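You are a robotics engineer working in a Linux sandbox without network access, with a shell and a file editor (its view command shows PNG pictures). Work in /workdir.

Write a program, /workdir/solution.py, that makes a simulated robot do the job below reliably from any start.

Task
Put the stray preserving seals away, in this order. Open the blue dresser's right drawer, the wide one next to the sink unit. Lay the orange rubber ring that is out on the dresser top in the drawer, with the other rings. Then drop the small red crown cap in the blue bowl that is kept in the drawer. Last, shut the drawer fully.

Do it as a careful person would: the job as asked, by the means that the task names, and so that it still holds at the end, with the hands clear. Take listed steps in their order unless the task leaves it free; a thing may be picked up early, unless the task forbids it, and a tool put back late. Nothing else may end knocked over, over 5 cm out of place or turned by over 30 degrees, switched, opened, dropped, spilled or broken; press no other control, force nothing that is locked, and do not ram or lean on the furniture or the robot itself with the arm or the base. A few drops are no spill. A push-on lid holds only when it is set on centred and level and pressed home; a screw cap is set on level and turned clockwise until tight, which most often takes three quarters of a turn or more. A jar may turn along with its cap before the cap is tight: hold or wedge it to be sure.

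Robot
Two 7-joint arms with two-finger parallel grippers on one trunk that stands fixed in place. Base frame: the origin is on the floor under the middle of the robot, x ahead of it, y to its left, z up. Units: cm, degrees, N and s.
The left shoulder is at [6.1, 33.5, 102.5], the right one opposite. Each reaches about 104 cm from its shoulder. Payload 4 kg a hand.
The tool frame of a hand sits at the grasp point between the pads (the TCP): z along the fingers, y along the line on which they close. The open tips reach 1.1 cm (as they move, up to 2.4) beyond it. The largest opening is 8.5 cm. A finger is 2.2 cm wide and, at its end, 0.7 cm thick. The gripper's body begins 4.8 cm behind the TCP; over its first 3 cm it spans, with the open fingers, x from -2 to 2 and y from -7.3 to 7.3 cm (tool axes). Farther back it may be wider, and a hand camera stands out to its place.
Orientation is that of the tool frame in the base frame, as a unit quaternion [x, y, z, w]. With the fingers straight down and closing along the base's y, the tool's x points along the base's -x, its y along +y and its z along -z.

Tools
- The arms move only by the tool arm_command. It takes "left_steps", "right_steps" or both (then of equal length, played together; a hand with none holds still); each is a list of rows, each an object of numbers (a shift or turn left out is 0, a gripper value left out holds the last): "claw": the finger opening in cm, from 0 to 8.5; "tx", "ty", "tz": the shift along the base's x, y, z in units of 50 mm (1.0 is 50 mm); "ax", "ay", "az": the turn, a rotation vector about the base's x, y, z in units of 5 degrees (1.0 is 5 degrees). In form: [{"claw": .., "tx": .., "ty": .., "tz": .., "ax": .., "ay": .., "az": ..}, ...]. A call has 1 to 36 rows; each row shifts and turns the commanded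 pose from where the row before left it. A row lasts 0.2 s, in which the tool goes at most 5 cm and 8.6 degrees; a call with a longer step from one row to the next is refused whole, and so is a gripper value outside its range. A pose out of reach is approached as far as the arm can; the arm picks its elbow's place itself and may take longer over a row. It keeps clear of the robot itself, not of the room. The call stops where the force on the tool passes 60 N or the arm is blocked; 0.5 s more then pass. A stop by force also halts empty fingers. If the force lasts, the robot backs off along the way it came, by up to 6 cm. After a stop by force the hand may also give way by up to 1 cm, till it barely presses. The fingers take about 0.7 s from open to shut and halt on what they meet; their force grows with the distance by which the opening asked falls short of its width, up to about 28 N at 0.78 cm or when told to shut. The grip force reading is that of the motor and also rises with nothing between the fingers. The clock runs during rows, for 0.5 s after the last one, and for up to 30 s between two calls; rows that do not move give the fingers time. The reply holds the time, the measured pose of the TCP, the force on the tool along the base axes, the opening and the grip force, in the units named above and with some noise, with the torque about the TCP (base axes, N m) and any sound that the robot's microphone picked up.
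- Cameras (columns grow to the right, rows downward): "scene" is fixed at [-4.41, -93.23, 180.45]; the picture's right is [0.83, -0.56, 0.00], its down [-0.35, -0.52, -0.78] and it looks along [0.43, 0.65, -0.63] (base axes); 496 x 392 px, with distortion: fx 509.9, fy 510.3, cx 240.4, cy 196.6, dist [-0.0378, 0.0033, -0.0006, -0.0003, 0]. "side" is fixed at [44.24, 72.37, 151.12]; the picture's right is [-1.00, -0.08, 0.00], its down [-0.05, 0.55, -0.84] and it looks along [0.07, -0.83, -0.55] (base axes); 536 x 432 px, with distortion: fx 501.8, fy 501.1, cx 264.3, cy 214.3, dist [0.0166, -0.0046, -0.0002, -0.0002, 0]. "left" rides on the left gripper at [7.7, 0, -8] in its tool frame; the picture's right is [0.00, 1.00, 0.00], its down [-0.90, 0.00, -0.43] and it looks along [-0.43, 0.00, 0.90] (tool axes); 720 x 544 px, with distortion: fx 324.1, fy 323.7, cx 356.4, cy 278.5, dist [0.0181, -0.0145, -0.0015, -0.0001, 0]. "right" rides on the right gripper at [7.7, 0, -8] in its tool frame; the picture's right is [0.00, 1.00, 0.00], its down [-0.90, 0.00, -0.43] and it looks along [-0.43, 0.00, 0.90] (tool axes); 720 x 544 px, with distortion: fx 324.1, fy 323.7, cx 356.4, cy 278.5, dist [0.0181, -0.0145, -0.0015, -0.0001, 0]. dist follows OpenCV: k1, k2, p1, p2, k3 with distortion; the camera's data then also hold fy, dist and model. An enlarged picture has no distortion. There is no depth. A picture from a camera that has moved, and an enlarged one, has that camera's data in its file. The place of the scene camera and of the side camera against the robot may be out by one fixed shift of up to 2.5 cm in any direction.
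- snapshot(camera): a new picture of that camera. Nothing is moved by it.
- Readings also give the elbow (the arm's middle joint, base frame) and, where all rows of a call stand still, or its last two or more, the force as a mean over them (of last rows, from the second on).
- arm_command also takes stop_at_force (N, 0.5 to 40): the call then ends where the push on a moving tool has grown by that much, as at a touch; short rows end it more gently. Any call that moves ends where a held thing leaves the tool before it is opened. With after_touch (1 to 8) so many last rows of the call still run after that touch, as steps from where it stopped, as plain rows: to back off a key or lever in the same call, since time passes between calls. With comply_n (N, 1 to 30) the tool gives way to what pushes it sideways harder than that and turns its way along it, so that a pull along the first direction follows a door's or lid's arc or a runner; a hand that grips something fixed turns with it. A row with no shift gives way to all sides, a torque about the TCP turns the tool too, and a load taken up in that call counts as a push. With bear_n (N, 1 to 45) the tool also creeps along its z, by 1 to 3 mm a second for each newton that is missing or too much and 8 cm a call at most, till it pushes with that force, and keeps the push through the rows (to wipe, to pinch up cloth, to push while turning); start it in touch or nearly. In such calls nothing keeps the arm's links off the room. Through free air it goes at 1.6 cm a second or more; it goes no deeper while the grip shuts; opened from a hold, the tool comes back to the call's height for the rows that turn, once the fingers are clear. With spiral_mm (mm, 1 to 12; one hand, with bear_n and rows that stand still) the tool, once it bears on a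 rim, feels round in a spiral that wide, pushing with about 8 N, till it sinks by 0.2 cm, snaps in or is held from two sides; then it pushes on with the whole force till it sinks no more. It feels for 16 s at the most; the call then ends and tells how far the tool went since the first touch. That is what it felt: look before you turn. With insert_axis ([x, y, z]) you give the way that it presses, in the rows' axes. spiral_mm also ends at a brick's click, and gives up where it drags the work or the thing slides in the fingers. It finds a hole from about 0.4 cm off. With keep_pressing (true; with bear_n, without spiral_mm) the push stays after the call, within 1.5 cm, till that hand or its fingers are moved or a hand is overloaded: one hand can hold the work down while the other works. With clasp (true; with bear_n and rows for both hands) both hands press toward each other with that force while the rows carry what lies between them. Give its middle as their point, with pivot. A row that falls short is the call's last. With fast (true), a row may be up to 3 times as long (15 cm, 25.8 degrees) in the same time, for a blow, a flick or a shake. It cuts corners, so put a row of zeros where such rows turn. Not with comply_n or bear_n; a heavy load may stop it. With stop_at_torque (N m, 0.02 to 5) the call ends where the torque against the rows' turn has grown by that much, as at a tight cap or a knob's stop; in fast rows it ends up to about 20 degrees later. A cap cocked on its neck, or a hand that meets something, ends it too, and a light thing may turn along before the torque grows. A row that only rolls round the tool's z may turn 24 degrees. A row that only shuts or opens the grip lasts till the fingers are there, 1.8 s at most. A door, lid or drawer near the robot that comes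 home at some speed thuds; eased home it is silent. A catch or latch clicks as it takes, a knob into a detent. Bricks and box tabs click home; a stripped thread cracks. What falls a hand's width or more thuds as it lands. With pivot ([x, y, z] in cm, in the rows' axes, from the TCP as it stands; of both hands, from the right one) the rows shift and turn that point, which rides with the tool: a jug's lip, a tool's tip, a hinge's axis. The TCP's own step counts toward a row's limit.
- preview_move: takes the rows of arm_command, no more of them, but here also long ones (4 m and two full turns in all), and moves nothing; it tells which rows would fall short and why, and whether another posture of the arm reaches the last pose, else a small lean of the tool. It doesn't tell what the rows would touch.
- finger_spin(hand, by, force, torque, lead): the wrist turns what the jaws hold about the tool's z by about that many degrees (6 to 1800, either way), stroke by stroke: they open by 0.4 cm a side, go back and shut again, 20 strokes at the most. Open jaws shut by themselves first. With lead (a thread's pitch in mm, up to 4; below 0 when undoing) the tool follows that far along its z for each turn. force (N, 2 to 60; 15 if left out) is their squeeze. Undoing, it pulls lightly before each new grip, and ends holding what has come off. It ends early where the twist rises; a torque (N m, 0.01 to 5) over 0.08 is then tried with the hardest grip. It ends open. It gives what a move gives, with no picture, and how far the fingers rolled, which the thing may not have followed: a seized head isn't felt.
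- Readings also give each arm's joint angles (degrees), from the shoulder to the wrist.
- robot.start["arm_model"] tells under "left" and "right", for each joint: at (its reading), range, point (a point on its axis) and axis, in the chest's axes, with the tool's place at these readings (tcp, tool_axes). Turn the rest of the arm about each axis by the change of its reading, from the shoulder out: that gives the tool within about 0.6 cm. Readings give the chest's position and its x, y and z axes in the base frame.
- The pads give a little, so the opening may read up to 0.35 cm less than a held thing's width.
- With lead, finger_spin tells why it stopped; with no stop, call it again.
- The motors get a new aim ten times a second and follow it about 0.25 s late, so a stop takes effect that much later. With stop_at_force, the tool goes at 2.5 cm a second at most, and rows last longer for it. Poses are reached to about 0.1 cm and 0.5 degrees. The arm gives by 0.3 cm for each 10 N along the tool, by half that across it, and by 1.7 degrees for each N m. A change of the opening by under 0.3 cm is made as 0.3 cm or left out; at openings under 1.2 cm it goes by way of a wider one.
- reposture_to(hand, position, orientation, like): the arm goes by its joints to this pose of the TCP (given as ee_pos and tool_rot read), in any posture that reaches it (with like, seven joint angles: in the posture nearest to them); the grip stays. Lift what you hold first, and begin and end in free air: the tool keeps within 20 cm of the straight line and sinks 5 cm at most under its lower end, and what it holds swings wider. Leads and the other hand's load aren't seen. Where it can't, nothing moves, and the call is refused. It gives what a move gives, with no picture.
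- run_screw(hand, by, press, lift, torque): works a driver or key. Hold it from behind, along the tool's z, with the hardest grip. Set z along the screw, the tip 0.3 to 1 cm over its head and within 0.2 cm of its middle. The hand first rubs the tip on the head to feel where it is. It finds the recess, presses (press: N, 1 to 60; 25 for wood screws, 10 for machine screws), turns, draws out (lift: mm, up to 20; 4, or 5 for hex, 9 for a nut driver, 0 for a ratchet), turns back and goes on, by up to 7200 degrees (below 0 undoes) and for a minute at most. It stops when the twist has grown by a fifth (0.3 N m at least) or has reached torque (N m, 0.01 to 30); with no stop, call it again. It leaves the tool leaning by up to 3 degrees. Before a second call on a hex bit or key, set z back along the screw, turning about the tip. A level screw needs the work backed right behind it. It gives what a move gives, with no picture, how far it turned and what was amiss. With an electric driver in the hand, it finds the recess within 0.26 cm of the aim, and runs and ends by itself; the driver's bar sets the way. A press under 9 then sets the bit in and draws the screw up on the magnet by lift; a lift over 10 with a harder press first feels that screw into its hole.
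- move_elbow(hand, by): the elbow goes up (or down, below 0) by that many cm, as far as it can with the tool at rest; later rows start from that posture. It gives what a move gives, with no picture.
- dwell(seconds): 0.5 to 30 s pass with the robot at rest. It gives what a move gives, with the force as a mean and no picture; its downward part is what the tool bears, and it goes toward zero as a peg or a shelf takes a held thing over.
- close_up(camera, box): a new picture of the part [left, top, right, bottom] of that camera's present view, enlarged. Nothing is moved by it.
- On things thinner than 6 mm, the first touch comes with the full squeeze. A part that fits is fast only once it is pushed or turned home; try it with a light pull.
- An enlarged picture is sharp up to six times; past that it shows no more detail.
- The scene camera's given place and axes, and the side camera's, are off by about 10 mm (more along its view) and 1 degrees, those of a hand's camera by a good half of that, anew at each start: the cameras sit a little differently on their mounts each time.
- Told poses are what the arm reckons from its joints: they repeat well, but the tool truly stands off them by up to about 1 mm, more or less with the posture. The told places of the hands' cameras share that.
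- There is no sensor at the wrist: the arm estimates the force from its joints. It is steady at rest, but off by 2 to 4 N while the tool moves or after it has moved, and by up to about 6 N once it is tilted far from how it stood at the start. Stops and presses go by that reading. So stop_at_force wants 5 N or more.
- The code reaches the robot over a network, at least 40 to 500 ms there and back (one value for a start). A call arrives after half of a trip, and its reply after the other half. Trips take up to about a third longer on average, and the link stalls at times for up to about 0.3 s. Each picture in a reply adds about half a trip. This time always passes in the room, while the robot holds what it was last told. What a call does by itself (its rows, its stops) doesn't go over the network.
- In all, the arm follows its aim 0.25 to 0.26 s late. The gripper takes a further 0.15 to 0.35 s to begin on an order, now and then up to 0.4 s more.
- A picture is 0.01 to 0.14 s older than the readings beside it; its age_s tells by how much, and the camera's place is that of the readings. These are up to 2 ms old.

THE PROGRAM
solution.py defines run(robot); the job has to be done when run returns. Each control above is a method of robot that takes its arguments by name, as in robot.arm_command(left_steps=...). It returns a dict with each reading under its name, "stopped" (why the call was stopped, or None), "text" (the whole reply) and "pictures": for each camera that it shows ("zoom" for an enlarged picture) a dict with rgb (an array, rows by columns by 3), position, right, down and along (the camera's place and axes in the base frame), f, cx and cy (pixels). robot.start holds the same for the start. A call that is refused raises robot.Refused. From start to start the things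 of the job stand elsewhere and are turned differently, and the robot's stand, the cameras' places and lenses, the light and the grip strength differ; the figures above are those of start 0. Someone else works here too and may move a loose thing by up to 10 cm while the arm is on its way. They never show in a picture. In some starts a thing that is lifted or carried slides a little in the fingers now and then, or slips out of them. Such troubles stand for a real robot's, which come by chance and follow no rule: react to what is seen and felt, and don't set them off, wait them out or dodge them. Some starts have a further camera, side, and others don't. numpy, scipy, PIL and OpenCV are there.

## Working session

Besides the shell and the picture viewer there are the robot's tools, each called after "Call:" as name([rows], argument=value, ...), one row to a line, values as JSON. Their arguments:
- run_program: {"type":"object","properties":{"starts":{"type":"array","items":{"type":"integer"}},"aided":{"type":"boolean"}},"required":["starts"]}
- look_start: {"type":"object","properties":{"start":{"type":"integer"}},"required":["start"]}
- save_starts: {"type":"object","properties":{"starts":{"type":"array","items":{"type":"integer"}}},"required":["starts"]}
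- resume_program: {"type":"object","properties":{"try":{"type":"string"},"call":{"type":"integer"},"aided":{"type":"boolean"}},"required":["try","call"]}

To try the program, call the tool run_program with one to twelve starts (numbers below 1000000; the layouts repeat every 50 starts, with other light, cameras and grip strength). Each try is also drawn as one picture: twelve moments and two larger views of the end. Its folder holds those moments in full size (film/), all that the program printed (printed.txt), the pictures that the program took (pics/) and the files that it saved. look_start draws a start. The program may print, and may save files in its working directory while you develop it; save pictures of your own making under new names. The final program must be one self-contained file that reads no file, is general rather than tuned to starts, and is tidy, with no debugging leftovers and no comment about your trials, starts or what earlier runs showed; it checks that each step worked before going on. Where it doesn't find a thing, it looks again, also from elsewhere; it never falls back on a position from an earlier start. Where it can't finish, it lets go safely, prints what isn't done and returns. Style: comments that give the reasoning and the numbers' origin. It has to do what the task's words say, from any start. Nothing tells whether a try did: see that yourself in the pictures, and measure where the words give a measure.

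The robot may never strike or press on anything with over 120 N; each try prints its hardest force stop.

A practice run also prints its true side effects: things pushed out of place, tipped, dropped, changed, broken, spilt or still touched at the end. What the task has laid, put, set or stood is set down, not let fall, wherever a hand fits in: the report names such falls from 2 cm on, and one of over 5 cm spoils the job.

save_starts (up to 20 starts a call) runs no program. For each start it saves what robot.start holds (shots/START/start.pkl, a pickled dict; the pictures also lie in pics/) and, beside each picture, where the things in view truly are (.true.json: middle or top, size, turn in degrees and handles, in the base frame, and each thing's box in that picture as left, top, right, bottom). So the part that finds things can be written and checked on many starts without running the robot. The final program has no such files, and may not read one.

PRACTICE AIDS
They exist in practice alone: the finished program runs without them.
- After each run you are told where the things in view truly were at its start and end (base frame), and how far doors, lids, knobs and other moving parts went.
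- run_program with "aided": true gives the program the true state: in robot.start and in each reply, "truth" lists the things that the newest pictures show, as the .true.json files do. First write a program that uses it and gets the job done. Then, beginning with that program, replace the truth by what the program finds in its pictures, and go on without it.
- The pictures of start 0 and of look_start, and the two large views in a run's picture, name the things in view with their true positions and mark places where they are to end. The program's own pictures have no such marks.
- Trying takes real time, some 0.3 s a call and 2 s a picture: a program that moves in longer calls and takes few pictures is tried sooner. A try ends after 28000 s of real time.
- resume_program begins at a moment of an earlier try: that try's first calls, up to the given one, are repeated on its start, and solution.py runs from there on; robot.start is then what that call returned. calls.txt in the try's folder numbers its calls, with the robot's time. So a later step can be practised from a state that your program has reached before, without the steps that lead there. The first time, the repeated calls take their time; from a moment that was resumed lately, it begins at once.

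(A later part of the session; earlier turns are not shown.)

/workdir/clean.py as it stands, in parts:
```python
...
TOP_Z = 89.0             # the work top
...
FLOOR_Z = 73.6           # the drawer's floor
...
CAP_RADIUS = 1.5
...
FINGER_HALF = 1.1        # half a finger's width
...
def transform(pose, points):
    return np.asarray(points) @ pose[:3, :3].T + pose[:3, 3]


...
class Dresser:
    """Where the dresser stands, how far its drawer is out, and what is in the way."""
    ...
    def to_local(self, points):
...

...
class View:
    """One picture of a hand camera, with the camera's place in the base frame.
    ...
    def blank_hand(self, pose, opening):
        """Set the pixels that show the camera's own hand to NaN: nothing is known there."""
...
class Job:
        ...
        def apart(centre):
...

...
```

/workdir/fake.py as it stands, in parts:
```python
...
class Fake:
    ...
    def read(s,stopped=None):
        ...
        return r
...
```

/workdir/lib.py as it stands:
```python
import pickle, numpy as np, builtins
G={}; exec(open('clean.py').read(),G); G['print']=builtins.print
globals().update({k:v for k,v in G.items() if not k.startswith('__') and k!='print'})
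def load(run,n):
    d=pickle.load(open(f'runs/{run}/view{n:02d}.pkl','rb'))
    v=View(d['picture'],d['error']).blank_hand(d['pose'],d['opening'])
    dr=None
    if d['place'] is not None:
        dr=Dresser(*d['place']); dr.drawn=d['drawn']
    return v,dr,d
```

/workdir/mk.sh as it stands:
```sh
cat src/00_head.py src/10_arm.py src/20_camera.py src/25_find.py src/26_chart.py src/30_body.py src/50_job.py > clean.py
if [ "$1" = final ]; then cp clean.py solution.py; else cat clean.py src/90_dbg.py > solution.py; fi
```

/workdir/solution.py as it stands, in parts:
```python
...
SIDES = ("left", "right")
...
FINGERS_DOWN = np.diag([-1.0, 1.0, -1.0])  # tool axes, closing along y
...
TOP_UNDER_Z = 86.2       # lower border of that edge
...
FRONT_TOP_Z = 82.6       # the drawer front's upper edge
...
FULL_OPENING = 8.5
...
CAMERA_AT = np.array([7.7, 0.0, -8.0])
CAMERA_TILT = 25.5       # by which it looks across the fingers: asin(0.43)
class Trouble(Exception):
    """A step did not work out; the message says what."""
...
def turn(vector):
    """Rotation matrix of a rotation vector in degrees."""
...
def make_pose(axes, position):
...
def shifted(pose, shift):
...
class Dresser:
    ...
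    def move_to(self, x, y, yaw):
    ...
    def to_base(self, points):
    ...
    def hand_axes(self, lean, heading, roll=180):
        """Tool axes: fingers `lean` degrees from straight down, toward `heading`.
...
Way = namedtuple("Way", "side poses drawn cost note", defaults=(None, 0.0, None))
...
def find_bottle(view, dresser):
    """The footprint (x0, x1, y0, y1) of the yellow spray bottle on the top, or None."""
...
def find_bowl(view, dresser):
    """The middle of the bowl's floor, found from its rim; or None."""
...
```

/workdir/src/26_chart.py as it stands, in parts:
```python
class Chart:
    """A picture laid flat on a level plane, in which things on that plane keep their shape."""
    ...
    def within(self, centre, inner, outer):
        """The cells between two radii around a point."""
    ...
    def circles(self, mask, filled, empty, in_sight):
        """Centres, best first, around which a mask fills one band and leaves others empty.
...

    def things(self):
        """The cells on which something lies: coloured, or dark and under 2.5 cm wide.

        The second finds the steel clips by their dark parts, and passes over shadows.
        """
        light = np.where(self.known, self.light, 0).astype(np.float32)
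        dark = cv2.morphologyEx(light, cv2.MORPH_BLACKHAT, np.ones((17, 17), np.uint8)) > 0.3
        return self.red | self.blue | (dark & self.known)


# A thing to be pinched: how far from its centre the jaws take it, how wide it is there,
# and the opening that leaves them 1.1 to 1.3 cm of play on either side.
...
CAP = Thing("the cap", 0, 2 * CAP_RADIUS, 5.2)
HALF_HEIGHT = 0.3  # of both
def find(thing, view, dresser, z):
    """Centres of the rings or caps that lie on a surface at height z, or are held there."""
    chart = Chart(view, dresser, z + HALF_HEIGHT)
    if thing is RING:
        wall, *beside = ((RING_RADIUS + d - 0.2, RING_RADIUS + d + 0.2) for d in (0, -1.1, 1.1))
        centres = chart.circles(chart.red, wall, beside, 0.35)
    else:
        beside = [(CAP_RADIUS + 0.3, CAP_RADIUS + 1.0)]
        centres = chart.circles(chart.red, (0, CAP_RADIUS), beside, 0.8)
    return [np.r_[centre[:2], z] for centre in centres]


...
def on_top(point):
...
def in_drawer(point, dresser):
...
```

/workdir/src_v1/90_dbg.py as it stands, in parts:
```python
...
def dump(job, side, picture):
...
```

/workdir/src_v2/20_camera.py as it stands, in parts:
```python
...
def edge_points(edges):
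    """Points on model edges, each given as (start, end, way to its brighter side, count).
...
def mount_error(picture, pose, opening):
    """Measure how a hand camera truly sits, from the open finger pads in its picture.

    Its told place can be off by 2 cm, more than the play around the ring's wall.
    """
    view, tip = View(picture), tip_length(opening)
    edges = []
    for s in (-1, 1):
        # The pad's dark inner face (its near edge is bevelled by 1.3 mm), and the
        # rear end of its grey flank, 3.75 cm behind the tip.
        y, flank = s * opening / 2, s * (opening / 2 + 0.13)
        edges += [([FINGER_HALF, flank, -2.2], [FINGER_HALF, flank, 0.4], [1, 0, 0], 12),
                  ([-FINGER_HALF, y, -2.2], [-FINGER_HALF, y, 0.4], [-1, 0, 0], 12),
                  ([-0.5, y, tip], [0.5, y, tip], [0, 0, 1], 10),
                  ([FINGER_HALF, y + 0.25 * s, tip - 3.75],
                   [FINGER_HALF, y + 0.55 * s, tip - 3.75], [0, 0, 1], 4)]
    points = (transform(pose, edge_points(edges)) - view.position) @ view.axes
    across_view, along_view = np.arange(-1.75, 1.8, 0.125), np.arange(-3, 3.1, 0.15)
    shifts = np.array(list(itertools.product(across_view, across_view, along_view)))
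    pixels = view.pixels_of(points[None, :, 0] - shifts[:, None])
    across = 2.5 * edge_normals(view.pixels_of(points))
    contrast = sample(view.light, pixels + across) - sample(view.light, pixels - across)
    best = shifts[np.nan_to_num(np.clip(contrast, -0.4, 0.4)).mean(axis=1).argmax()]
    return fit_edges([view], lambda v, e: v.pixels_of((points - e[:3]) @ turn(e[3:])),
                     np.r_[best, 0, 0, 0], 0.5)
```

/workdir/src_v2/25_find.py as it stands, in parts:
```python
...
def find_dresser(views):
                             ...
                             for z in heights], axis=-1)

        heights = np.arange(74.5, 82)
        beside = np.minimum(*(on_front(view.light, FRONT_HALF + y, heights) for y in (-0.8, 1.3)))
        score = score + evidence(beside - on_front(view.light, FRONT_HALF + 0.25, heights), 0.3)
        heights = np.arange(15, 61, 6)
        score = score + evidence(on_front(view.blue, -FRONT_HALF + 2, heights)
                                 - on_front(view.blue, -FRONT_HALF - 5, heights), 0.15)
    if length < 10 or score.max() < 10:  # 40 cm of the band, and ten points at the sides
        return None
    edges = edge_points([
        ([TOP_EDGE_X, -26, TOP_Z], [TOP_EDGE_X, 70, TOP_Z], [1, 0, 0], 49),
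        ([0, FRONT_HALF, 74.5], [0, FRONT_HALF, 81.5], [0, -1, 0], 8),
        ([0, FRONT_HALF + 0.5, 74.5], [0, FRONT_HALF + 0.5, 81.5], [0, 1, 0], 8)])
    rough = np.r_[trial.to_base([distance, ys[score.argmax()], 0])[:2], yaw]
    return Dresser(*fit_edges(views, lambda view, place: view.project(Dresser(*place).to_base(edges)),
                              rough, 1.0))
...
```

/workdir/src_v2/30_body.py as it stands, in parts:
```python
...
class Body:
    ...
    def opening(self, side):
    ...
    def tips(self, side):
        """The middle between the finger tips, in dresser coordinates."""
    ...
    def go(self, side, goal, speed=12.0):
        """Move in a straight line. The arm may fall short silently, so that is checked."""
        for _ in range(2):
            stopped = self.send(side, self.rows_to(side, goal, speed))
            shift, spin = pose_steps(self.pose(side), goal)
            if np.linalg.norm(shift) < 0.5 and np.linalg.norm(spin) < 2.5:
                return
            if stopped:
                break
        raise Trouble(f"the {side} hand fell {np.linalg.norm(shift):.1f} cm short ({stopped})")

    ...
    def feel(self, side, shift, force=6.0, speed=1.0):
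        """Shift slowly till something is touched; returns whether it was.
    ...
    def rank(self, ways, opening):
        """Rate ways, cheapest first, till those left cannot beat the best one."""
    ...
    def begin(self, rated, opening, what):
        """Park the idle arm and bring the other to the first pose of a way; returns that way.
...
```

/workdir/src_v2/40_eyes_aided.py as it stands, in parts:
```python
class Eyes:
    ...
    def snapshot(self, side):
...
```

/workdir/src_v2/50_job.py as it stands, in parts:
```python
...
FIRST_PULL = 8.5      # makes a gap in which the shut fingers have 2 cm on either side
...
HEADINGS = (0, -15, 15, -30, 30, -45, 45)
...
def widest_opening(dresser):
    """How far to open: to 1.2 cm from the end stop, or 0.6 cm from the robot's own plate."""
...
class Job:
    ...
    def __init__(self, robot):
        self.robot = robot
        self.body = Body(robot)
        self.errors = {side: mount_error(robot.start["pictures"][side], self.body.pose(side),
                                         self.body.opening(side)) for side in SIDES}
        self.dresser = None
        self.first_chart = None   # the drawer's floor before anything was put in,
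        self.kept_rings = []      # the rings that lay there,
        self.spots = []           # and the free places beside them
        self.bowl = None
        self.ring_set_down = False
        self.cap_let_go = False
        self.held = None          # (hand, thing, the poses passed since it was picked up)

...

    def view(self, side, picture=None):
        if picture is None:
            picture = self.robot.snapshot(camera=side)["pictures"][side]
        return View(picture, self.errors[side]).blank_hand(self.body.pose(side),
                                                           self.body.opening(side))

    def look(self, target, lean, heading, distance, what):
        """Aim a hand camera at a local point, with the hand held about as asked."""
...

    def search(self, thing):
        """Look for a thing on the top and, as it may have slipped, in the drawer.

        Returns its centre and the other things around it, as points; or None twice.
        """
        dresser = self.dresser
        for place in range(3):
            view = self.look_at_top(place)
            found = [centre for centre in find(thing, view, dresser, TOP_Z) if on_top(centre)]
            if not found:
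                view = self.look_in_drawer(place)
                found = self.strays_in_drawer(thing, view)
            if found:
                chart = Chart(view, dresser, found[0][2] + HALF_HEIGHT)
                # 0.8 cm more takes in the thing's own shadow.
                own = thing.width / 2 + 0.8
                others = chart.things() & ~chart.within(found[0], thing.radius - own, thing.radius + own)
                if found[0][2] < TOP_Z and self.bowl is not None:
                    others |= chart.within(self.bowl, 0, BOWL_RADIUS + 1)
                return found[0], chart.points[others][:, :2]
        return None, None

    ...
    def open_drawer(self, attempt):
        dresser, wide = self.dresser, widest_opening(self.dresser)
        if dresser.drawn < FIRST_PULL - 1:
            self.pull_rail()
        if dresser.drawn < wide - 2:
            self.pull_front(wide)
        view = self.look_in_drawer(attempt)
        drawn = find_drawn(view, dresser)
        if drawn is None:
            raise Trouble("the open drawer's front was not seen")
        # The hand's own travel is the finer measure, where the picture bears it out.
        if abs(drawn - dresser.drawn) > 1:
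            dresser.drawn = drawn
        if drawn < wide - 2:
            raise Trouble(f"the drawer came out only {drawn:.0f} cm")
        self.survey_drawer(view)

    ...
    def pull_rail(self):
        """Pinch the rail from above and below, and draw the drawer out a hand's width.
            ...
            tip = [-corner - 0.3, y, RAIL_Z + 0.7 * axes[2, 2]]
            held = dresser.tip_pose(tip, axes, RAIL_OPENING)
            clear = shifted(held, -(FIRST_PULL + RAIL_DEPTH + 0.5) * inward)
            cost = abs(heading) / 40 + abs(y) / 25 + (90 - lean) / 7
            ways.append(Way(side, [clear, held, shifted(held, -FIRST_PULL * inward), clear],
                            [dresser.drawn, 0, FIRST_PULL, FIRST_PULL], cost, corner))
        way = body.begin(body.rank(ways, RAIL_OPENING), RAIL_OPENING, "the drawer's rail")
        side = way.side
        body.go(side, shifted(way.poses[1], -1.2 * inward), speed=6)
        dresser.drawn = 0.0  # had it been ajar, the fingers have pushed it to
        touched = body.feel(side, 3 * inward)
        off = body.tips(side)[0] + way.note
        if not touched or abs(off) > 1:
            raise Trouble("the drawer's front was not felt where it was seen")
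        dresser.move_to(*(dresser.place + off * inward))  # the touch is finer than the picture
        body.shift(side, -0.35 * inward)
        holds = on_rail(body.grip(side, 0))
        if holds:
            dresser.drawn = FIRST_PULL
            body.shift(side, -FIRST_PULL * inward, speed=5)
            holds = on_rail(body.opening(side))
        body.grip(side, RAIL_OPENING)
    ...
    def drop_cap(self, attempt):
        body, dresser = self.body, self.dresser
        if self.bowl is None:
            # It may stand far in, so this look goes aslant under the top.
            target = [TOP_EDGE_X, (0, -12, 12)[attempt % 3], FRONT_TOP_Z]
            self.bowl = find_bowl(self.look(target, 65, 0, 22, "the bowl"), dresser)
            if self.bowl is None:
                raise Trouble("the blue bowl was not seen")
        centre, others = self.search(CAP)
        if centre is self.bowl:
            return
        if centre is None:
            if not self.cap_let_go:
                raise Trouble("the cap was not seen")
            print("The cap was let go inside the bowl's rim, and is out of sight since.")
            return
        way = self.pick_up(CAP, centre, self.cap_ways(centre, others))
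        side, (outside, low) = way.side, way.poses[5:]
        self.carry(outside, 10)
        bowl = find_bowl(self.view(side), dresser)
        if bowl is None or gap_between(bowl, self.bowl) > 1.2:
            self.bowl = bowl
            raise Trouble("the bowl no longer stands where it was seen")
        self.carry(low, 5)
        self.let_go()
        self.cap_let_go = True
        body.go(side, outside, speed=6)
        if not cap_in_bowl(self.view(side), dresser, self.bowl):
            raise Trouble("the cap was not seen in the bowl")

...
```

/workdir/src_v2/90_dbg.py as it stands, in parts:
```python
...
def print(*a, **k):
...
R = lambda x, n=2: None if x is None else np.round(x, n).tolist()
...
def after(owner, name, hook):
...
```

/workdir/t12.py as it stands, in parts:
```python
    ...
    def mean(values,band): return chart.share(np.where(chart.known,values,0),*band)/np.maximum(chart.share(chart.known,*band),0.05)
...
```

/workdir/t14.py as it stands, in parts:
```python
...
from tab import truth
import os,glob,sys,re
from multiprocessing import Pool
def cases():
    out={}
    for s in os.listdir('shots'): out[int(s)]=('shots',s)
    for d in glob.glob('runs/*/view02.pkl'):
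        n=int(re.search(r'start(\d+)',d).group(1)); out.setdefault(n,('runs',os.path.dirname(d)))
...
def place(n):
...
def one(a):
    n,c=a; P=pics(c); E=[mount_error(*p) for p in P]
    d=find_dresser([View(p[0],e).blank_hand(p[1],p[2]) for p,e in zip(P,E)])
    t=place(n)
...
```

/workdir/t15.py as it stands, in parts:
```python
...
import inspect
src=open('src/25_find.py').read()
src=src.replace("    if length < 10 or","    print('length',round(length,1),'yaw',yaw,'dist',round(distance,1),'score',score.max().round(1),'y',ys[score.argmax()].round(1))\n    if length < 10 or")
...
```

View /workdir/v/m1.png

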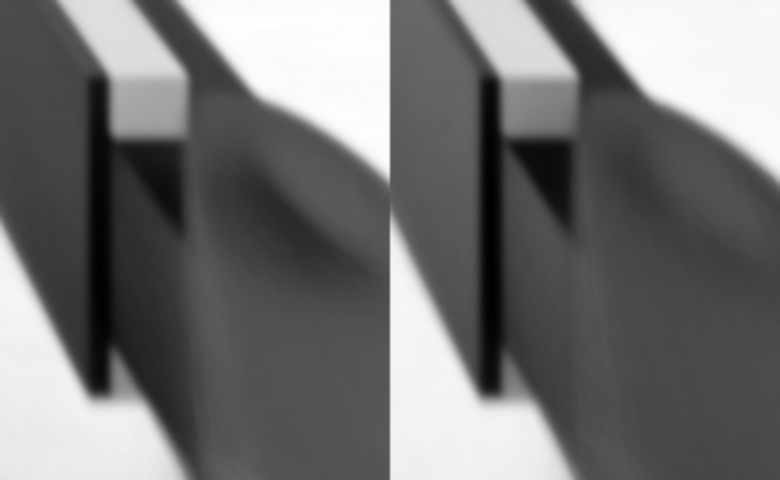

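```bash
cd /workdir; python - <<'E'
p='src/20_camera.py'; s=open(p).read()
old=s[s.index("        # The pad's dark inner face"):s.index("    points = (transform(pose, edge_points(edges))")]
new='''        # The pad's dark inner face (its near edge is bevelled by 1.3 mm), and the two
        # like steps at its rear end, 3.75 cm behind the tip, which only a pair tells apart.
        y, flank, rear = s * opening / 2, s * (opening / 2 + 0.13), tip - 3.75
        edges += [([FINGER_HALF, flank, -2.2], [FINGER_HALF, flank, 0.4], [1, 0, 0], 12),
                  ([-FINGER_HALF, y, -2.2], [-FINGER_HALF, y, 0.4], [-1, 0, 0], 12),
                  ([-0.5, y, tip], [0.5, y, tip], [0, 0, 1], 10)]
        edges += [([x, y + 0.28 * s, rear], [x, y + 0.55 * s, rear], [1, 0, 0], 4)
                  for x in (FINGER_HALF, 0.7)]
'''
s=s.replace(old,new); open(p,'w').write(s)
E
sh mk.sh; cp es3.pkl es3_old.pkl; export OMP_NUM_THREADS=1 OPENBLAS_NUM_THREADS=1; time python t14.py
cat > t17.py <<'E'
from t14 import *
def f(d):
    out=[]; ref={}
    for p in sorted(glob.glob(d+'/view*.pkl')):
        D=pickle.load(open(p,'rb'))
        if D['opening']<8.3: continue
        e=mount_error(D['picture'],D['pose'],D['opening'])
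        if D['side'] not in ref: ref[D['side']]=e; continue
        out.append((p,e-ref[D['side']],e))
    return out
if __name__=='__main__':
    with Pool(2) as p: R=sum(p.map(f,sorted(glob.glob('runs/01[3-6]_*'))),[])
    E=np.array([r[1] for r in R]); print(len(R),E.mean(0).round(2),E.std(0).round(2))
    for p,d,e in R:
        if np.abs(d[:3]).max()>0.3 or np.abs(d[3:]).max()>1.0: print(p,d.round(2),e.round(2))
E
time python t17.py
```

```text
42 None [[0.35, 0.57, 0.11, 0.04, 0.06, 0.17], [0.01, 0.01, -0.67, -0.09, 0.49, 0.32]]
51 None [[0.35, -0.18, 0.88, -0.02, 0.23, 0.14], [-0.54, 0.66, -0.13, -0.06, -0.07, -0.08]]
136 None [[0.01, 0.52, -0.32, 0.35, 0.19, 0.13], [-0.15, 0.16, 1.57, 0.17, -0.26, -0.58]]
2043 None [[-0.07, -0.14, -1.14, -0.25, 0.15, -0.21], [0.34, -0.14, -0.67, -0.02, 0.24, 0.67]]
2051 None [[-0.33, 0.48, -0.82, -0.0, -0.03, -0.51], [-0.73, 0.17, -0.01, 0.1, 0.47, -0.05]]
2062 [ 0.05  0.09 -0.76] [[0.46, 0.14, -1.18, 0.04, -0.11, 0.67], [-0.03, 0.23, -0.05, -0.07, 0.05, -0.12]]
167 mount mean [ 0.04  0.09 -0.01 -0.07  0.1  -0.01] sd [0.36 0.32 0.68 0.27 0.28 0.33] max [1.17 0.99 2.13 0.93 0.95 0.96]
dresser median [ 0.19 -0.01 -0.02] sd [0.12 0.12 0.14]
194 [ 0.02 -0.09  0.    0.   -0.04 -0.01] [0.07 0.07 0.03 0.13 0.1  0.08]
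real	2m42.094s
user	4m51.482s
sys	0m24.677s

real	0m57.727s
user	1m29.287s
sys	0m16.105s
```

```bash
cd /workdir; cat > t18.py <<'E'
from t14 import *
def stats(v,d,z,c):
    ch=Chart(v,d,z+HALF_HEIGHT); disc=ch.within(c,0,1.3); ring=ch.within(c,2.3,3.2)
    L=np.nanmedian(ch.light[ring])
    return np.mean(ch.red[disc]),np.nanpercentile(ch.redness[disc],50),np.nanpercentile(ch.redness[ch.within(c,0,1.8)],90),L,L-np.nanmedian(ch.light[disc]),L-np.nanpercentile(ch.light[ch.within(c,1.9,2.2)],20)
def f(dd):
    run=os.path.basename(dd); out=[]; cap=None
    lines=[l for l in open(dd+'/log.txt') if not l.startswith('  t')]
    for i,l in enumerate(lines):
        m=re.match(r'FOUND the cap (\[.*\]) view (\d+)',l)
        if m:
            cap=np.array(eval(m.group(1))); kind='far'; n=int(m.group(2))
        elif cap is not None and l.startswith('AIM'):
            m=re.match(r'AIM (\[.*\]) view (\d+)',l); cap=np.array(eval(m.group(1))); kind='near'; n=int(m.group(2))
        elif cap is not None and l.startswith('Trouble: the cap no longer') and '137' in run:
            kind='miss'; n=int(lines[i-1].split()[1])
        else: continue
        if cap[2]!=TOP_Z: continue
        v,d,_=load(run,n); out.append((run,n,kind,cap,stats(v,d,cap[2],cap)))
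    return out
if __name__=='__main__':
    with Pool(2) as p: R=sum(p.map(f,sorted(glob.glob('runs/01[0-6]_*'))),[])
    pickle.dump(R,open('caps.pkl','wb'))
    print('redshare medred red90 L dark halo')
    for kind in ('far','near','miss'):
        S=np.array([r[4] for r in R if r[2]==kind]); print(kind,len(S)); print(np.percentile(S,[0,5,50,95,100],axis=0).round(2))
    for r in sorted(R,key=lambda r:r[4][0])[:16]: print(r[0],r[1],r[2],r[3].round(0),np.round(r[4],2))
E
export OMP_NUM_THREADS=1 OPENBLAS_NUM_THREADS=1; time python t18.py
```

```text
redshare medred red90 L dark halo
far 60
[[0.99 0.96 1.23 4.59 1.3  0.11]
 [1.   1.13 1.3  4.71 1.41 0.13]
 [1.   1.32 1.45 4.99 1.84 0.19]
 [1.   1.52 1.62 5.23 1.97 0.28]
 [1.   1.63 1.71 5.32 1.98 1.8 ]]
near 97
[[1.   0.79 0.99 4.26 1.26 0.11]
 [1.   1.14 1.2  4.51 1.38 0.15]
 [1.   1.45 1.5  4.8  1.7  0.32]
 [1.   1.67 1.73 5.12 1.88 0.62]
 [1.   1.72 1.76 5.22 1.95 0.8 ]]
miss 8
[[0.23 0.11 0.54 4.42 1.8  0.27]
 [0.23 0.12 0.55 4.45 1.82 0.28]
 [0.25 0.14 0.58 4.51 1.88 0.35]
 [0.27 0.15 0.65 4.56 1.93 0.66]
 [0.27 0.16 0.68 4.57 1.95 0.67]]
016_start137 14 miss [27.  4. 89.] [0.23 0.14 0.57 4.51 1.88 0.32]
016_start137 18 miss [28.  4. 89.] [0.24 0.13 0.58 4.5  1.88 0.27]
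016_start137 20 miss [28.  4. 89.] [0.24 0.14 0.61 4.57 1.95 0.31]
016_start137 24 miss [27.  4. 89.] [0.24 0.11 0.54 4.42 1.8  0.38]
016_start137 22 miss [28.  4. 89.] [0.25 0.14 0.59 4.54 1.91 0.29]
016_start137 26 miss [27.  4. 89.] [0.27 0.14 0.61 4.53 1.88 0.48]
016_start137 16 miss [27.  4. 89.] [0.27 0.14 0.58 4.52 1.86 0.65]
016_start137 28 miss [27.  4. 89.] [0.27 0.16 0.68 4.51 1.84 0.67]
014_start105 9 far [13. 11. 89.] [0.99 1.31 1.4  5.01 1.86 0.15]
013_start13 9 far [18. 14. 89.] [1.   1.45 1.6  5.23 1.97 0.16]
013_start13 11 far [17. 10. 89.] [1.   1.51 1.65 5.24 1.98 0.18]
013_start13 12 near [17. 10. 89.] [1.   1.69 1.75 5.19 1.84 0.25]
013_start13 13 near [17. 10. 89.] [1.   1.35 1.43 5.1  1.95 0.75]
013_start16 13 far [19.  6. 89.] [1.   1.15 1.3  4.73 1.71 0.2 ]
013_start16 14 near [19.  6. 89.] [1.   1.49 1.52 4.8  1.64 0.24]
013_start16 15 near [19.  6. 89.] [1.   1.27 1.34 4.5  1.48 0.39]
real	0m30.131s
user	0m52.716s
sys	0m4.018s
```

```bash
cd /workdir; cp clean.py clean_old.py; python - <<'E'
p='src/26_chart.py'; s=open(p).read()
old=s[s.index("    def things(self):"):s.index("# A thing to be pinched")]
new='''    def darker(self, by, width):
        """The cells in patches under `width` cm across that are darker than their ground."""
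        light = np.where(self.known, self.light, 0).astype(np.float32)
        window = np.ones((round(width / self.CELL),) * 2, np.uint8)
        return self.known & (cv2.morphologyEx(light, cv2.MORPH_BLACKHAT, window) > by)

    def things(self):
        """The cells on which something lies. Steel clips show by their narrow dark parts."""
        return self.red | self.blue | self.darker(0.3, 2.5)


'''
s=s.replace(old,new)
old=s[s.index("        beside = [(CAP_RADIUS + 0.3"):s.index("    return [np.r_[centre[:2], z]")]
new='''        # The cap is a mirror: under a dark hand or cupboard only its skirt looks red.
        # It is then 1.3 or more darker than the top, and its shadow 0.8 at the most.
        discs = chart.circles(chart.red | chart.darker(1.05, 4.6), (0, CAP_RADIUS),
                              [(CAP_RADIUS + 0.3, CAP_RADIUS + 1.0)], 0.8)
        centres = [disc for disc in discs
                   if chart.red[chart.within(disc, 0, CAP_RADIUS + 0.3)].mean() > 0.05]
'''
s=s.replace(old,new); open(p,'w').write(s)
E
sh mk.sh; cat > t19.py <<'E'
from t14 import *
O={}; exec(open('clean_old.py').read(),O)
def f(dd):
    run=os.path.basename(dd); out=[]
    for p in sorted(glob.glob(dd+'/view*.pkl')):
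        n=int(p[-6:-4]); v,d,D=load(run,n)
        if d is None: continue
        for z in (TOP_Z,FLOOR_Z):
            ok=lambda c: on_top(c) if z==TOP_Z else in_drawer(c,d)
            a=[c for c in O['find'](O['CAP'],v,d,z) if ok(c)]; b=[c for c in find(CAP,v,d,z) if ok(c)]
            out.append((run,n,z,a,b))
    return out
if __name__=='__main__':
    with Pool(2) as p: R=sum(p.map(f,sorted(glob.glob('runs/01[3-6]_*'))),[])
    D=[]
    for run,n,z,a,b in R:
        if len(a)!=len(b) or len(b)>1 or (b and z==FLOOR_Z): print(run,n,z,np.round(a,1).tolist(),np.round(b,1).tolist())
        elif a: D.append(np.abs(a[0]-b[0]).max())
    print(len(R),len(D),np.percentile(D,[50,95,100]))
E
export OMP_NUM_THREADS=1 OPENBLAS_NUM_THREADS=1; time python t19.py
```

```text
013_start13 15 73.6 [[-1.8, -17.5, 73.6]] [[-1.8, -17.4, 73.6]]
013_start16 17 73.6 [[2.2, -16.8, 73.6]] [[2.2, -16.8, 73.6]]
013_start23 13 73.6 [[-3.9, -15.9, 73.6]] [[-3.9, -15.8, 73.6]]
013_start26 17 73.6 [[0.6, -15.0, 73.6]] [[0.5, -15.0, 73.6]]
013_start3 13 73.6 [[3.4, -14.5, 73.6]] [[3.2, -14.5, 73.6]]
013_start41 17 73.6 [[-0.8, -13.5, 73.6]] [[-0.9, -13.6, 73.6]]
013_start42 13 73.6 [[0.9, -17.5, 73.6]] [[0.8, -17.5, 73.6]]
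013_start51 15 73.6 [[6.0, -14.8, 73.6]] []
014_start104 13 73.6 [[-0.9, -15.9, 73.6]] [[-1.1, -15.8, 73.6]]
014_start105 13 73.6 [[-1.0, -16.0, 73.6]] [[-1.2, -15.9, 73.6]]
014_start106 13 73.6 [[-3.6, -16.8, 73.6]] [[-3.6, -16.8, 73.6]]
014_start107 13 73.6 [[-2.6, -14.6, 73.6]] [[-2.7, -14.5, 73.6]]
014_start108 13 73.6 [[-3.3, -13.5, 73.6]] [[-3.5, -13.4, 73.6]]
014_start109 19 73.6 [[2.6, -14.5, 73.6]] [[2.4, -14.5, 73.6]]
014_start110 17 73.6 [] [[-1.0, -14.3, 73.6]]
014_start111 13 73.6 [[-4.6, -14.7, 73.6]] [[-4.7, -14.7, 73.6]]
014_start112 17 73.6 [[1.6, -15.3, 73.6]] [[1.5, -15.3, 73.6]]
014_start114 13 73.6 [[1.2, -16.2, 73.6]] [[1.2, -16.3, 73.6]]
014_start115 17 73.6 [] [[4.1, -13.5, 73.6]]
014_start117 20 73.6 [[1.6, -15.1, 73.6]] [[1.5, -15.1, 73.6]]
015_start100 19 73.6 [[-12.9, -14.7, 73.6]] []
015_start100 20 73.6 [[-5.9, -15.0, 73.6]] [[-6.0, -15.0, 73.6]]
015_start102 17 73.6 [[-7.7, -13.3, 73.6]] [[-7.7, -13.3, 73.6]]
015_start118 13 73.6 [[-1.0, -14.3, 73.6]] [[-1.1, -14.3, 73.6]]
015_start119 17 73.6 [[-7.2, -14.5, 73.6]] [[-7.2, -14.5, 73.6]]
015_start120 16 73.6 [[-10.2, -11.2, 73.6]] []
015_start120 17 73.6 [[-4.2, -14.3, 73.6]] [[-4.2, -14.2, 73.6]]
015_start121 13 73.6 [[-1.8, -11.6, 73.6]] [[-1.9, -11.7, 73.6]]
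015_start122 13 73.6 [[1.8, -16.9, 73.6]] [[1.7, -16.9, 73.6]]
015_start124 13 73.6 [[-0.1, -13.1, 73.6]] [[-0.2, -13.0, 73.6]]
015_start125 17 73.6 [[-4.2, -16.7, 73.6]] [[-4.2, -16.7, 73.6]]
015_start127 17 73.6 [[0.9, -14.9, 73.6]] [[0.7, -14.8, 73.6]]
015_start128 13 73.6 [[0.3, -15.4, 73.6]] [[0.1, -15.4, 73.6]]
015_start129 17 73.6 [[0.9, -16.0, 73.6]] [[0.7, -15.9, 73.6]]
016_start130 20 73.6 [[-2.4, -14.1, 73.6]] [[-2.4, -14.1, 73.6]]
016_start131 17 73.6 [[5.6, -15.4, 73.6]] [[5.6, -15.4, 73.6]]
016_start132 18 73.6 [[-4.5, -15.0, 73.6]] [[-4.6, -14.9, 73.6]]
016_start133 13 73.6 [[1.9, -13.2, 73.6]] [[1.9, -13.2, 73.6]]
016_start134 13 73.6 [[-3.3, -17.3, 73.6]] [[-3.3, -17.2, 73.6]]
016_start135 17 73.6 [[-3.0, -13.8, 73.6]] [[-3.1, -13.7, 73.6]]
016_start136 19 73.6 [[-1.6, -16.8, 73.6]] [[-1.8, -16.7, 73.6]]
016_start137 5 89.0 [] [[27.8, 4.3, 89.0]]
016_start137 14 89.0 [] [[27.7, 4.0, 89.0]]
016_start137 16 89.0 [] [[27.7, 4.1, 89.0]]
016_start137 18 89.0 [] [[27.8, 4.1, 89.0]]
016_start137 20 89.0 [] [[27.7, 4.0, 89.0]]
016_start137 22 89.0 [] [[27.7, 4.1, 89.0]]
016_start137 24 89.0 [] [[27.7, 4.0, 89.0]]
016_start137 26 89.0 [] [[27.7, 4.1, 89.0]]
016_start137 28 89.0 [] [[27.7, 4.0, 89.0]]
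016_start139 16 73.6 [[3.3, -17.1, 73.6]] [[3.3, -17.1, 73.6]]
016_start140 20 73.6 [[-1.4, -12.2, 73.6]] [[-1.5, -12.2, 73.6]]
016_start143 17 73.6 [[1.3, -17.7, 73.6]] [[1.3, -17.7, 73.6]]
1278 292 [0.         0.10382143 0.3       ]
real	6m46.651s
user	12m27.424s
sys	0m30.736s
```

```bash
cd /workdir; cat > t20.py <<'E'
from t14 import *
src=open('src/25_find.py').read().replace("    if length < 10 or","    INFO[:]=length,score.max()\n    if length < 10 or"); G['INFO']=[0,0]; exec(src,G)
def f(dd):
    run=os.path.basename(dd); n=int(run.split('start')[1])
    if 'Done' not in open(dd+'/log.txt').read(): return None
    D=pickle.load(open(sorted(glob.glob(dd+'/view*.pkl'))[-1],'rb'))
    e=mount_error(D['picture'],D['pose'],D['opening'])
    d=G['find_dresser']([View(D['picture'],e).blank_hand(D['pose'],D['opening'])]); t=place(n)
    return run,np.round(G['INFO'],1),None if d is None else np.r_[Dresser(*t).to_local(np.r_[d.place[:2],0])[:2],d.place[2]-t[2]].round(2)
if __name__=='__main__':
    with Pool(2) as p: R=[r for r in p.map(f,sorted(glob.glob('runs/01[3-6]_*'))) if r]
    for r in R:
        if r[2] is None or np.abs(r[2]).max()>0.5: print(*r)
    print(len(R),np.percentile([r[1] for r in R],[0,50],axis=0),np.percentile([r[2] for r in R if r[2] is not None],[5,50,95],axis=0).round(2))
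E
export OMP_NUM_THREADS=1 OPENBLAS_NUM_THREADS=1; time python t20.py
```

```text
013_start13 [15.9  9. ] None
013_start16 [15.   8.1] None
013_start23 [11.7  8. ] None
013_start26 [14.2  9.3] None
013_start3 [16.  8.] None
013_start42 [16.  8.] None
013_start51 [2.5 4.1] None
014_start104 [16.   8.9] None
014_start105 [15.   8.1] None
014_start106 [14.9  8.1] None
014_start107 [16.  8.] None
014_start108 [17.   9.8] None
014_start109 [16.  8.] None
014_start110 [15.4  9. ] None
014_start111 [14.   8.1] None
014_start112 [17.  8.] None
014_start114 [15.  8.] None
014_start117 [15.7  8. ] None
015_start100 [17.  8.] None
015_start102 [15.9  8.7] None
015_start118 [14.9  8. ] None
015_start119 [15.   8.8] None
015_start120 [16.   9.8] None
015_start121 [16.   8.9] None
015_start122 [16.  8.] None
015_start124 [15.   8.1] None
015_start125 [13.8  8. ] None
015_start127 [16.3  9. ] None
015_start128 [17.  8.] None
015_start129 [15.  9.] None
016_start130 [1.8 2. ] None
016_start131 [2.2 6.8] None
016_start132 [15.9  9.7] None
016_start133 [2.4 2.5] None
016_start134 [15.5  9.5] None
016_start135 [2. 8.] None
016_start136 [2.1 3. ] None
016_start139 [15.8  9. ] None
016_start140 [15.  8.] None
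016_start143 [2.3 8. ] None
42 [[ 1.79999995  2.        ]
 [15.19999981  8.05000019]] [[ 0.11  0.12 -0.02]
 [ 0.16  0.12  0.  ]
 [ 0.22  0.13  0.03]]
real	0m22.904s
user	0m39.356s
sys	0m4.003s
```

```bash
cd /workdir; python - <<'E'
p='src/30_body.py'; s=open(p).read()
s=s.replace('''        """Move in a straight line. The arm may fall short silently, so that is checked."""''',
'''        """Move in a straight line. An arm that falls short tries again, unless it bears on something."""''')
s=s.replace('''            if stopped:
                break
        raise Trouble(f"the {side} hand fell''','''            if stopped or np.linalg.norm(self.reading[f"{side}_wrist_force"]) > 12:
                break
        raise Trouble(f"the {side} hand fell''')
open(p,'w').write(s)

p='src/50_job.py'; s=open(p).read()
s=s.replace('''        self.errors = {side: mount_error(robot.start["pictures"][side], self.body.pose(side),
                                         self.body.opening(side)) for side in SIDES}
''','''        self.errors = {}          # of each hand camera's mount
''')
old=s[s.index("    def view(self, side, picture=None):"):s.index("    def search(self, thing):")]
new='''    def picture(self, side):
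        return self.robot.snapshot(camera=side)["pictures"][side]

    def view(self, side, picture=None):
        view = View(picture or self.picture(side), self.errors[side])
        return view.blank_hand(self.body.pose(side), self.body.opening(side))

    def face(self, target, lean, heading, distance, what):
        """Aim a hand camera at a local point, with the hand held about as asked; returns its side."""
        ways, tilt = [], np.radians(CAMERA_TILT)
        for side, more, aside, farther in itertools.product(SIDES, (0, -8, 8), HEADINGS, (0, -5, 5)):
            axes = self.dresser.hand_axes(lean + more, heading + aside)
            back = CAMERA_AT + (distance + farther) * np.array([-np.sin(tilt), 0, np.cos(tilt)])
            pose = make_pose(axes, self.dresser.to_base(target) - axes @ back)
            cost = abs(more) / 12 + abs(aside) / 15 + abs(farther) / 8
            ways.append(Way(side, [pose, pose], cost=cost))
        rated = self.body.rank(ways, FULL_OPENING)
        return self.body.begin(rated, FULL_OPENING, f"look at {what}").side

    def look_at_top(self, place=0):
        """Look from the middle (place 0), from the left (1) or from the right (2)."""
        y, heading = ((5, 0), (25, -15), (-10, 25))[place % 3]
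        # Aimed at the front edge, the whole top lies in the picture's upper half,
        # which the fingers do not hide.
        view = self.view(self.face([-3, y, TOP_UNDER_Z], 60, heading, 40, "the dresser top"))
        self.dresser.bottle = find_bottle(view, self.dresser) or self.dresser.bottle
        return view

    def look_in_drawer(self, place=0):
        y = (0, 12, -12)[place % 3]
        # For the same reason this is aimed just behind the drawer's front.
        return self.view(self.face([3 - self.dresser.drawn, y, FRONT_TOP_Z], 28, 0, 32, "the drawer"))

    def locate(self, pictures):
        """Measure the cameras' mounts, and then find the dresser in the same pictures."""
        for side, picture in pictures.items():
            self.errors[side] = mount_error(picture, self.body.pose(side), self.body.opening(side))
        return find_dresser([self.view(side, picture) for side, picture in pictures.items()])

    def find_dresser(self, attempt):
        """Use the first pictures; else draw the hands back, later tilt and turn them, and look again."""
        body = self.body
        if attempt == 0:
            pictures = {side: self.robot.start["pictures"][side] for side in SIDES}
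        else:
            tilt, swing = ((0, 0), (-15, 0), (-10, 25), (-10, -25))[(attempt - 1) % 4]
            axes = turn([0, 0, swing]) @ turn([0, tilt, 0]) @ FINGERS_DOWN
            for side in SIDES:
                body.go(side, make_pose(axes, [30, *body.pose(side)[1:3, 3]]))
            pictures = {side: self.picture(side) for side in SIDES}
        self.dresser = body.dresser = self.locate(pictures)
        if self.dresser is None:
            raise Trouble("the dresser was not seen")

    def find_dresser_anew(self, attempt):
        """Look down along its front, and take the place seen from there."""
        side = self.face([0, (5, -5, 15)[attempt % 3], 45], 42, 0, 72, "the dresser's front")
        dresser = self.locate({side: self.picture(side)})
        if dresser:
            self.dresser.move_to(*dresser.place)

'''
s=s.replace(old,new)
s=s.replace('''        dresser, wide = self.dresser, widest_opening(self.dresser)
        if dresser.drawn < FIRST_PULL - 1:
            self.pull_rail()
''','''        dresser = self.dresser
        if attempt > 0 and dresser.drawn == 0:
            self.find_dresser_anew(attempt)
        if dresser.drawn < FIRST_PULL - 1:
            self.pull_rail()
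        wide = widest_opening(dresser)
''')
s=s.replace('''        body.go(side, shifted(way.poses[1], -1.2 * inward), speed=6)
        dresser.drawn = 0.0  # had it been ajar, the fingers have pushed it to
        touched = body.feel(side, 3 * inward)
        off = body.tips(side)[0] + way.note
        if not touched or abs(off) > 1:
            raise''','''        # So far the dresser has only been seen, so the hand feels its way from the outset.
        near = way.poses[1][:3, 3] - way.poses[0][:3, 3] - 1.2 * inward
        touched = body.feel(side, near, force=12, speed=2) or body.feel(side, 3 * inward)
        dresser.drawn = 0.0  # had it been ajar, the fingers have pushed it to
        off = body.tips(side)[0] + way.note
        if not touched or abs(off) > 1:
            body.go(side, way.poses[0], speed=6)
            raise''')
s=s.replace('''            self.bowl = find_bowl(self.look(target, 65, 0, 22, "the bowl"), dresser)''','''            self.bowl = find_bowl(self.view(self.face(target, 65, 0, 22, "the bowl")), dresser)''')
open(p,'w').write(s)
p='src/90_dbg.py'; s=open(p).read()
s+='''
import os
def _inject(out, j, a):
    INJECT(j)
after(Job, 'find_dresser_anew', lambda o, j, a: print('ANEW', R(j.dresser.place), {k: R(e) for k, e in j.errors.items()}))
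'''
open(p,'w').write(s)
E
sh mk.sh; cat >> solution.py <<'E'
after(Job, 'find_dresser', lambda o, j, a: j.dresser.move_to(*(j.dresser.place + 2.8 * j.dresser.inward + [0, 2, 0])))
E
python -c "import solution"
```

```text
(no output)
```

Call:
run_program(starts=[138,2043,2051,42])

```text
start 138: the program ran to its end; ended at 297 s after 148 calls; force stops 0; side effects: none; picture: runs/021_start138/film.png
truly, at the start (base frame, cm): dresser right drawer middle [84.5, 5.9, 75.0], slid to 0.0 (shut 0.0, open 32.2); rubber jar ring middle [93.1, 18.0, 89.3], turned -52.0 degrees; red crown cap middle [73.1, 14.9, 89.3], turned -161.0 degrees
truly, at the end (base frame, cm): dresser right drawer middle [84.5, 5.9, 75.0], slid to -0.0 (shut 0.0, open 32.2); rubber jar ring middle [82.1, 23.6, 73.9], turned -45.0 degrees; red crown cap middle [95.3, -7.7, 74.3], turned -171.0 degrees; kernel bowl middle [96.3, -7.7, 75.7], turned 77.0 degrees
truly, parts that move: dresser right drawer slides from 0 (shut) to 322 (open) mm: 0 at the start, 0 to 309 on the way, -0 at the end; dresser right door turns from 0 (shut) to 95 (open) degrees: 0 at the start, 0 to 0 on the way, -0 at the end; glass cleaner trigger turns from 0 (shut) to 22 (open) degrees: -0 at the start, -0 to -0 on the way, -0 at the end; descaler spray trigger turns from 0 (shut) to 22 (open) degrees: -0 at the start, -0 to -0 on the way, -0 at the end; dresser upper right door turns from 0 (shut) to 95 (open) degrees: 0 at the start, 0 to 0 on the way, 0 at the end; pegs drawer slides from 0 (shut) to 130 (open) mm: 0 at the start, 0 to 0 on the way, 0 at the end; dresser left drawer slides from 0 (shut) to 322 (open) mm: 0 at the start, 0 to 0 on the way, 0 at the end
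Trouble: the drawer's front was not felt where it was seen.
Done: the ring and the cap are put away and the drawer is shut.

start 2043: the program ran to its end; ended at 329 s after 164 calls; force stops 0; side effects: none; picture: runs/021_start2043/film.png
truly, at the start (base frame, cm): dresser right drawer middle [76.8, 21.5, 75.0], slid to 0.0 (shut 0.0, open 32.2); rubber jar ring middle [70.4, 46.1, 89.3], turned 116.0 degrees; red crown cap middle [65.2, 18.8, 89.3], turned -22.0 degrees; descaler spray trigger middle [50.4, 55.7, 106.2], turned to -0.0 degrees (shut 0.0, open 22.0); descaler spray middle [52.6, 53.5, 100.0], turned -135.0 degrees; sponge middle [36.5, 53.5, 90.6]; clothes peg middle [71.5, 55.9, 113.9], turned 37.0 degrees; pegs drawer middle [70.0, 58.0, 116.3], slid to 0.0 (shut 0.0, open 13.0); labels drawer middle [60.1, 67.9, 116.3], slid to 0.0 (shut 0.0, open 13.0); clips drawer middle [50.2, 77.8, 116.3], slid to 0.0 (shut 0.0, open 13.0); mop head middle [26.6, 66.2, 92.2], turned -135.0 degrees
truly, at the end (base frame, cm): dresser right drawer middle [76.8, 21.5, 75.0], slid to -0.0 (shut 0.0, open 32.2); rubber jar ring middle [62.4, 32.5, 73.9], turned 119.0 degrees; red crown cap middle [100.2, 20.7, 74.3], turned -33.0 degrees
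truly, parts that move: dresser right drawer slides from 0 (shut) to 322 (open) mm: 0 at the start, 0 to 309.2 on the way, -0 at the end; descaler spray trigger turns from 0 (shut) to 22 (open) degrees: -0 at the start, -0 to -0 on the way, -0 at the end; pegs drawer slides from 0 (shut) to 130 (open) mm: 0 at the start, 0 to 0 on the way, 0 at the end; labels drawer slides from 0 (shut) to 130 (open) mm: 0 at the start, 0 to 0 on the way, 0 at the end; clips drawer slides from 0 (shut) to 130 (open) mm: 0 at the start, 0 to 0 on the way, 0 at the end; corks drawer slides from 0 (shut) to 130 (open) mm: 0 at the start, 0 to 0 on the way, 0 at the end; dresser upper left door turns from 0 (shut) to 95 (open) degrees: 0 at the start, 0 to 0 on the way, 0 at the end; dresser left drawer slides from 0 (shut) to 322 (open) mm: 0 at the start, 0 to 0 on the way, 0 at the end
Trouble: the dresser was not seen.
REFUSED hop [19.0, 60.0, -12.0, 94.0, -79.0, 83.0, 112.0]
REFUSED hop [15.0, 70.0, -11.0, 95.0, -96.0, 85.0, 109.0]
Trouble: the drawer's front was not felt where it was seen.
Trouble: the cap no longer lies where it was seen.
Done: the ring and the cap are put away and the drawer is shut.

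start 2051: the program ran to its end; ended at 273 s after 155 calls; force stops 0; side effects: none; picture: runs/021_start2051/film.png
truly, at the start (base frame, cm): dresser right drawer middle [62.7, 56.9, 75.0], slid to 0.0 (shut 0.0, open 32.2); rubber jar ring middle [44.1, 59.7, 89.3], turned 160.0 degrees; red crown cap middle [57.3, 72.6, 89.3], turned -7.0 degrees; descaler spray middle [38.4, 88.8, 100.0], turned -135.0 degrees; pegs drawer middle [55.9, 93.3, 116.3], slid to 0.0 (shut 0.0, open 13.0); steel pot lid middle [86.6, 61.9, 91.1], turned -135.0 degrees
truly, at the end (base frame, cm): dresser right drawer middle [62.7, 56.9, 75.0], slid to -0.0 (shut 0.0, open 32.2); rubber jar ring middle [49.6, 64.9, 73.9], turned -177.0 degrees; red crown cap middle [81.8, 58.3, 74.3], turned -1.0 degrees
truly, parts that move: dresser right drawer slides from 0 (shut) to 322 (open) mm: 0 at the start, 0 to 227.1 on the way, -0 at the end; pegs drawer slides from 0 (shut) to 130 (open) mm: 0 at the start, 0 to 0 on the way, 0 at the end; dresser right door turns from 0 (shut) to 95 (open) degrees: 0 at the start, 0 to 0 on the way, -0 at the end; glass cleaner trigger turns from 0 (shut) to 22 (open) degrees: -0 at the start, -0 to -0 on the way, -0 at the end; descaler spray trigger turns from 0 (shut) to 22 (open) degrees: -0 at the start, -0 to -0 on the way, -0 at the end; dresser left drawer slides from 0 (shut) to 322 (open) mm: 0 at the start, 0 to 0 on the way, 0 at the end; sink drawer slides from 0 (shut) to 334 (open) mm: 0 at the start, 0 to 0 on the way, 0 at the end
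Trouble: the dresser was not seen.
Trouble: the drawer's front was not felt where it was seen.
Trouble: the cap slipped out of the fingers.
Trouble: the cap slipped out of the fingers.
Done: the ring and the cap are put away and the drawer is shut.

start 42: the program ran to its end; ended at 310 s after 146 calls; force stops 0; side effects: none; picture: runs/021_start42/film.png
truly, at the start (base frame, cm): dresser right drawer middle [71.0, -27.3, 75.0], slid to 0.0 (shut 0.0, open 32.2); rubber jar ring middle [65.2, -19.5, 89.3], turned 44.0 degrees; red crown cap middle [82.1, -1.1, 89.3], turned 55.0 degrees; glass cleaner trigger middle [53.4, -59.6, 101.6], turned to -0.0 degrees (shut 0.0, open 22.0); glass cleaner middle [55.1, -62.0, 96.1], turned -145.0 degrees; bike cleaner trigger middle [46.0, -69.8, 109.6], turned to -0.0 degrees (shut 0.0, open 22.0); steel pot lid middle [76.0, -51.3, 91.1], turned 135.0 degrees; bike cleaner middle [47.7, -72.3, 100.1], turned -145.0 degrees
truly, at the end (base frame, cm): dresser right drawer middle [71.0, -27.3, 75.0], slid to -0.0 (shut 0.0, open 32.2); rubber jar ring middle [81.3, -13.4, 73.9], turned 55.0 degrees; red crown cap middle [71.1, -51.5, 74.3], turned 39.0 degrees; kernel bowl middle [71.2, -52.5, 75.7], turned -37.0 degrees
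truly, parts that move: dresser right drawer slides from 0 (shut) to 322 (open) mm: 0 at the start, 0 to 309.4 on the way, -0 at the end; glass cleaner trigger turns from 0 (shut) to 22 (open) degrees: -0 at the start, -0 to -0 on the way, -0 at the end; bike cleaner trigger turns from 0 (shut) to 22 (open) degrees: -0 at the start, -0 to -0 on the way, -0 at the end; sink drawer slides from 0 (shut) to 334 (open) mm: 0 at the start, 0 to 0 on the way, 0 at the end; dresser right door turns from 0 (shut) to 95 (open) degrees: 0 at the start, 0 to 0 on the way, -0 at the end; dresser left drawer slides from 0 (shut) to 322 (open) mm: 0 at the start, 0 to 0 on the way, 0 at the end; descaler spray trigger turns from 0 (shut) to 22 (open) degrees: -0 at the start, -0 to -0 on the way, -0 at the end
Trouble: the dresser was not seen.
Trouble: the dresser was not seen.
Trouble: the drawer's front was not felt where it was seen.
Done: the ring and the cap are put away and the drawer is shut.
```

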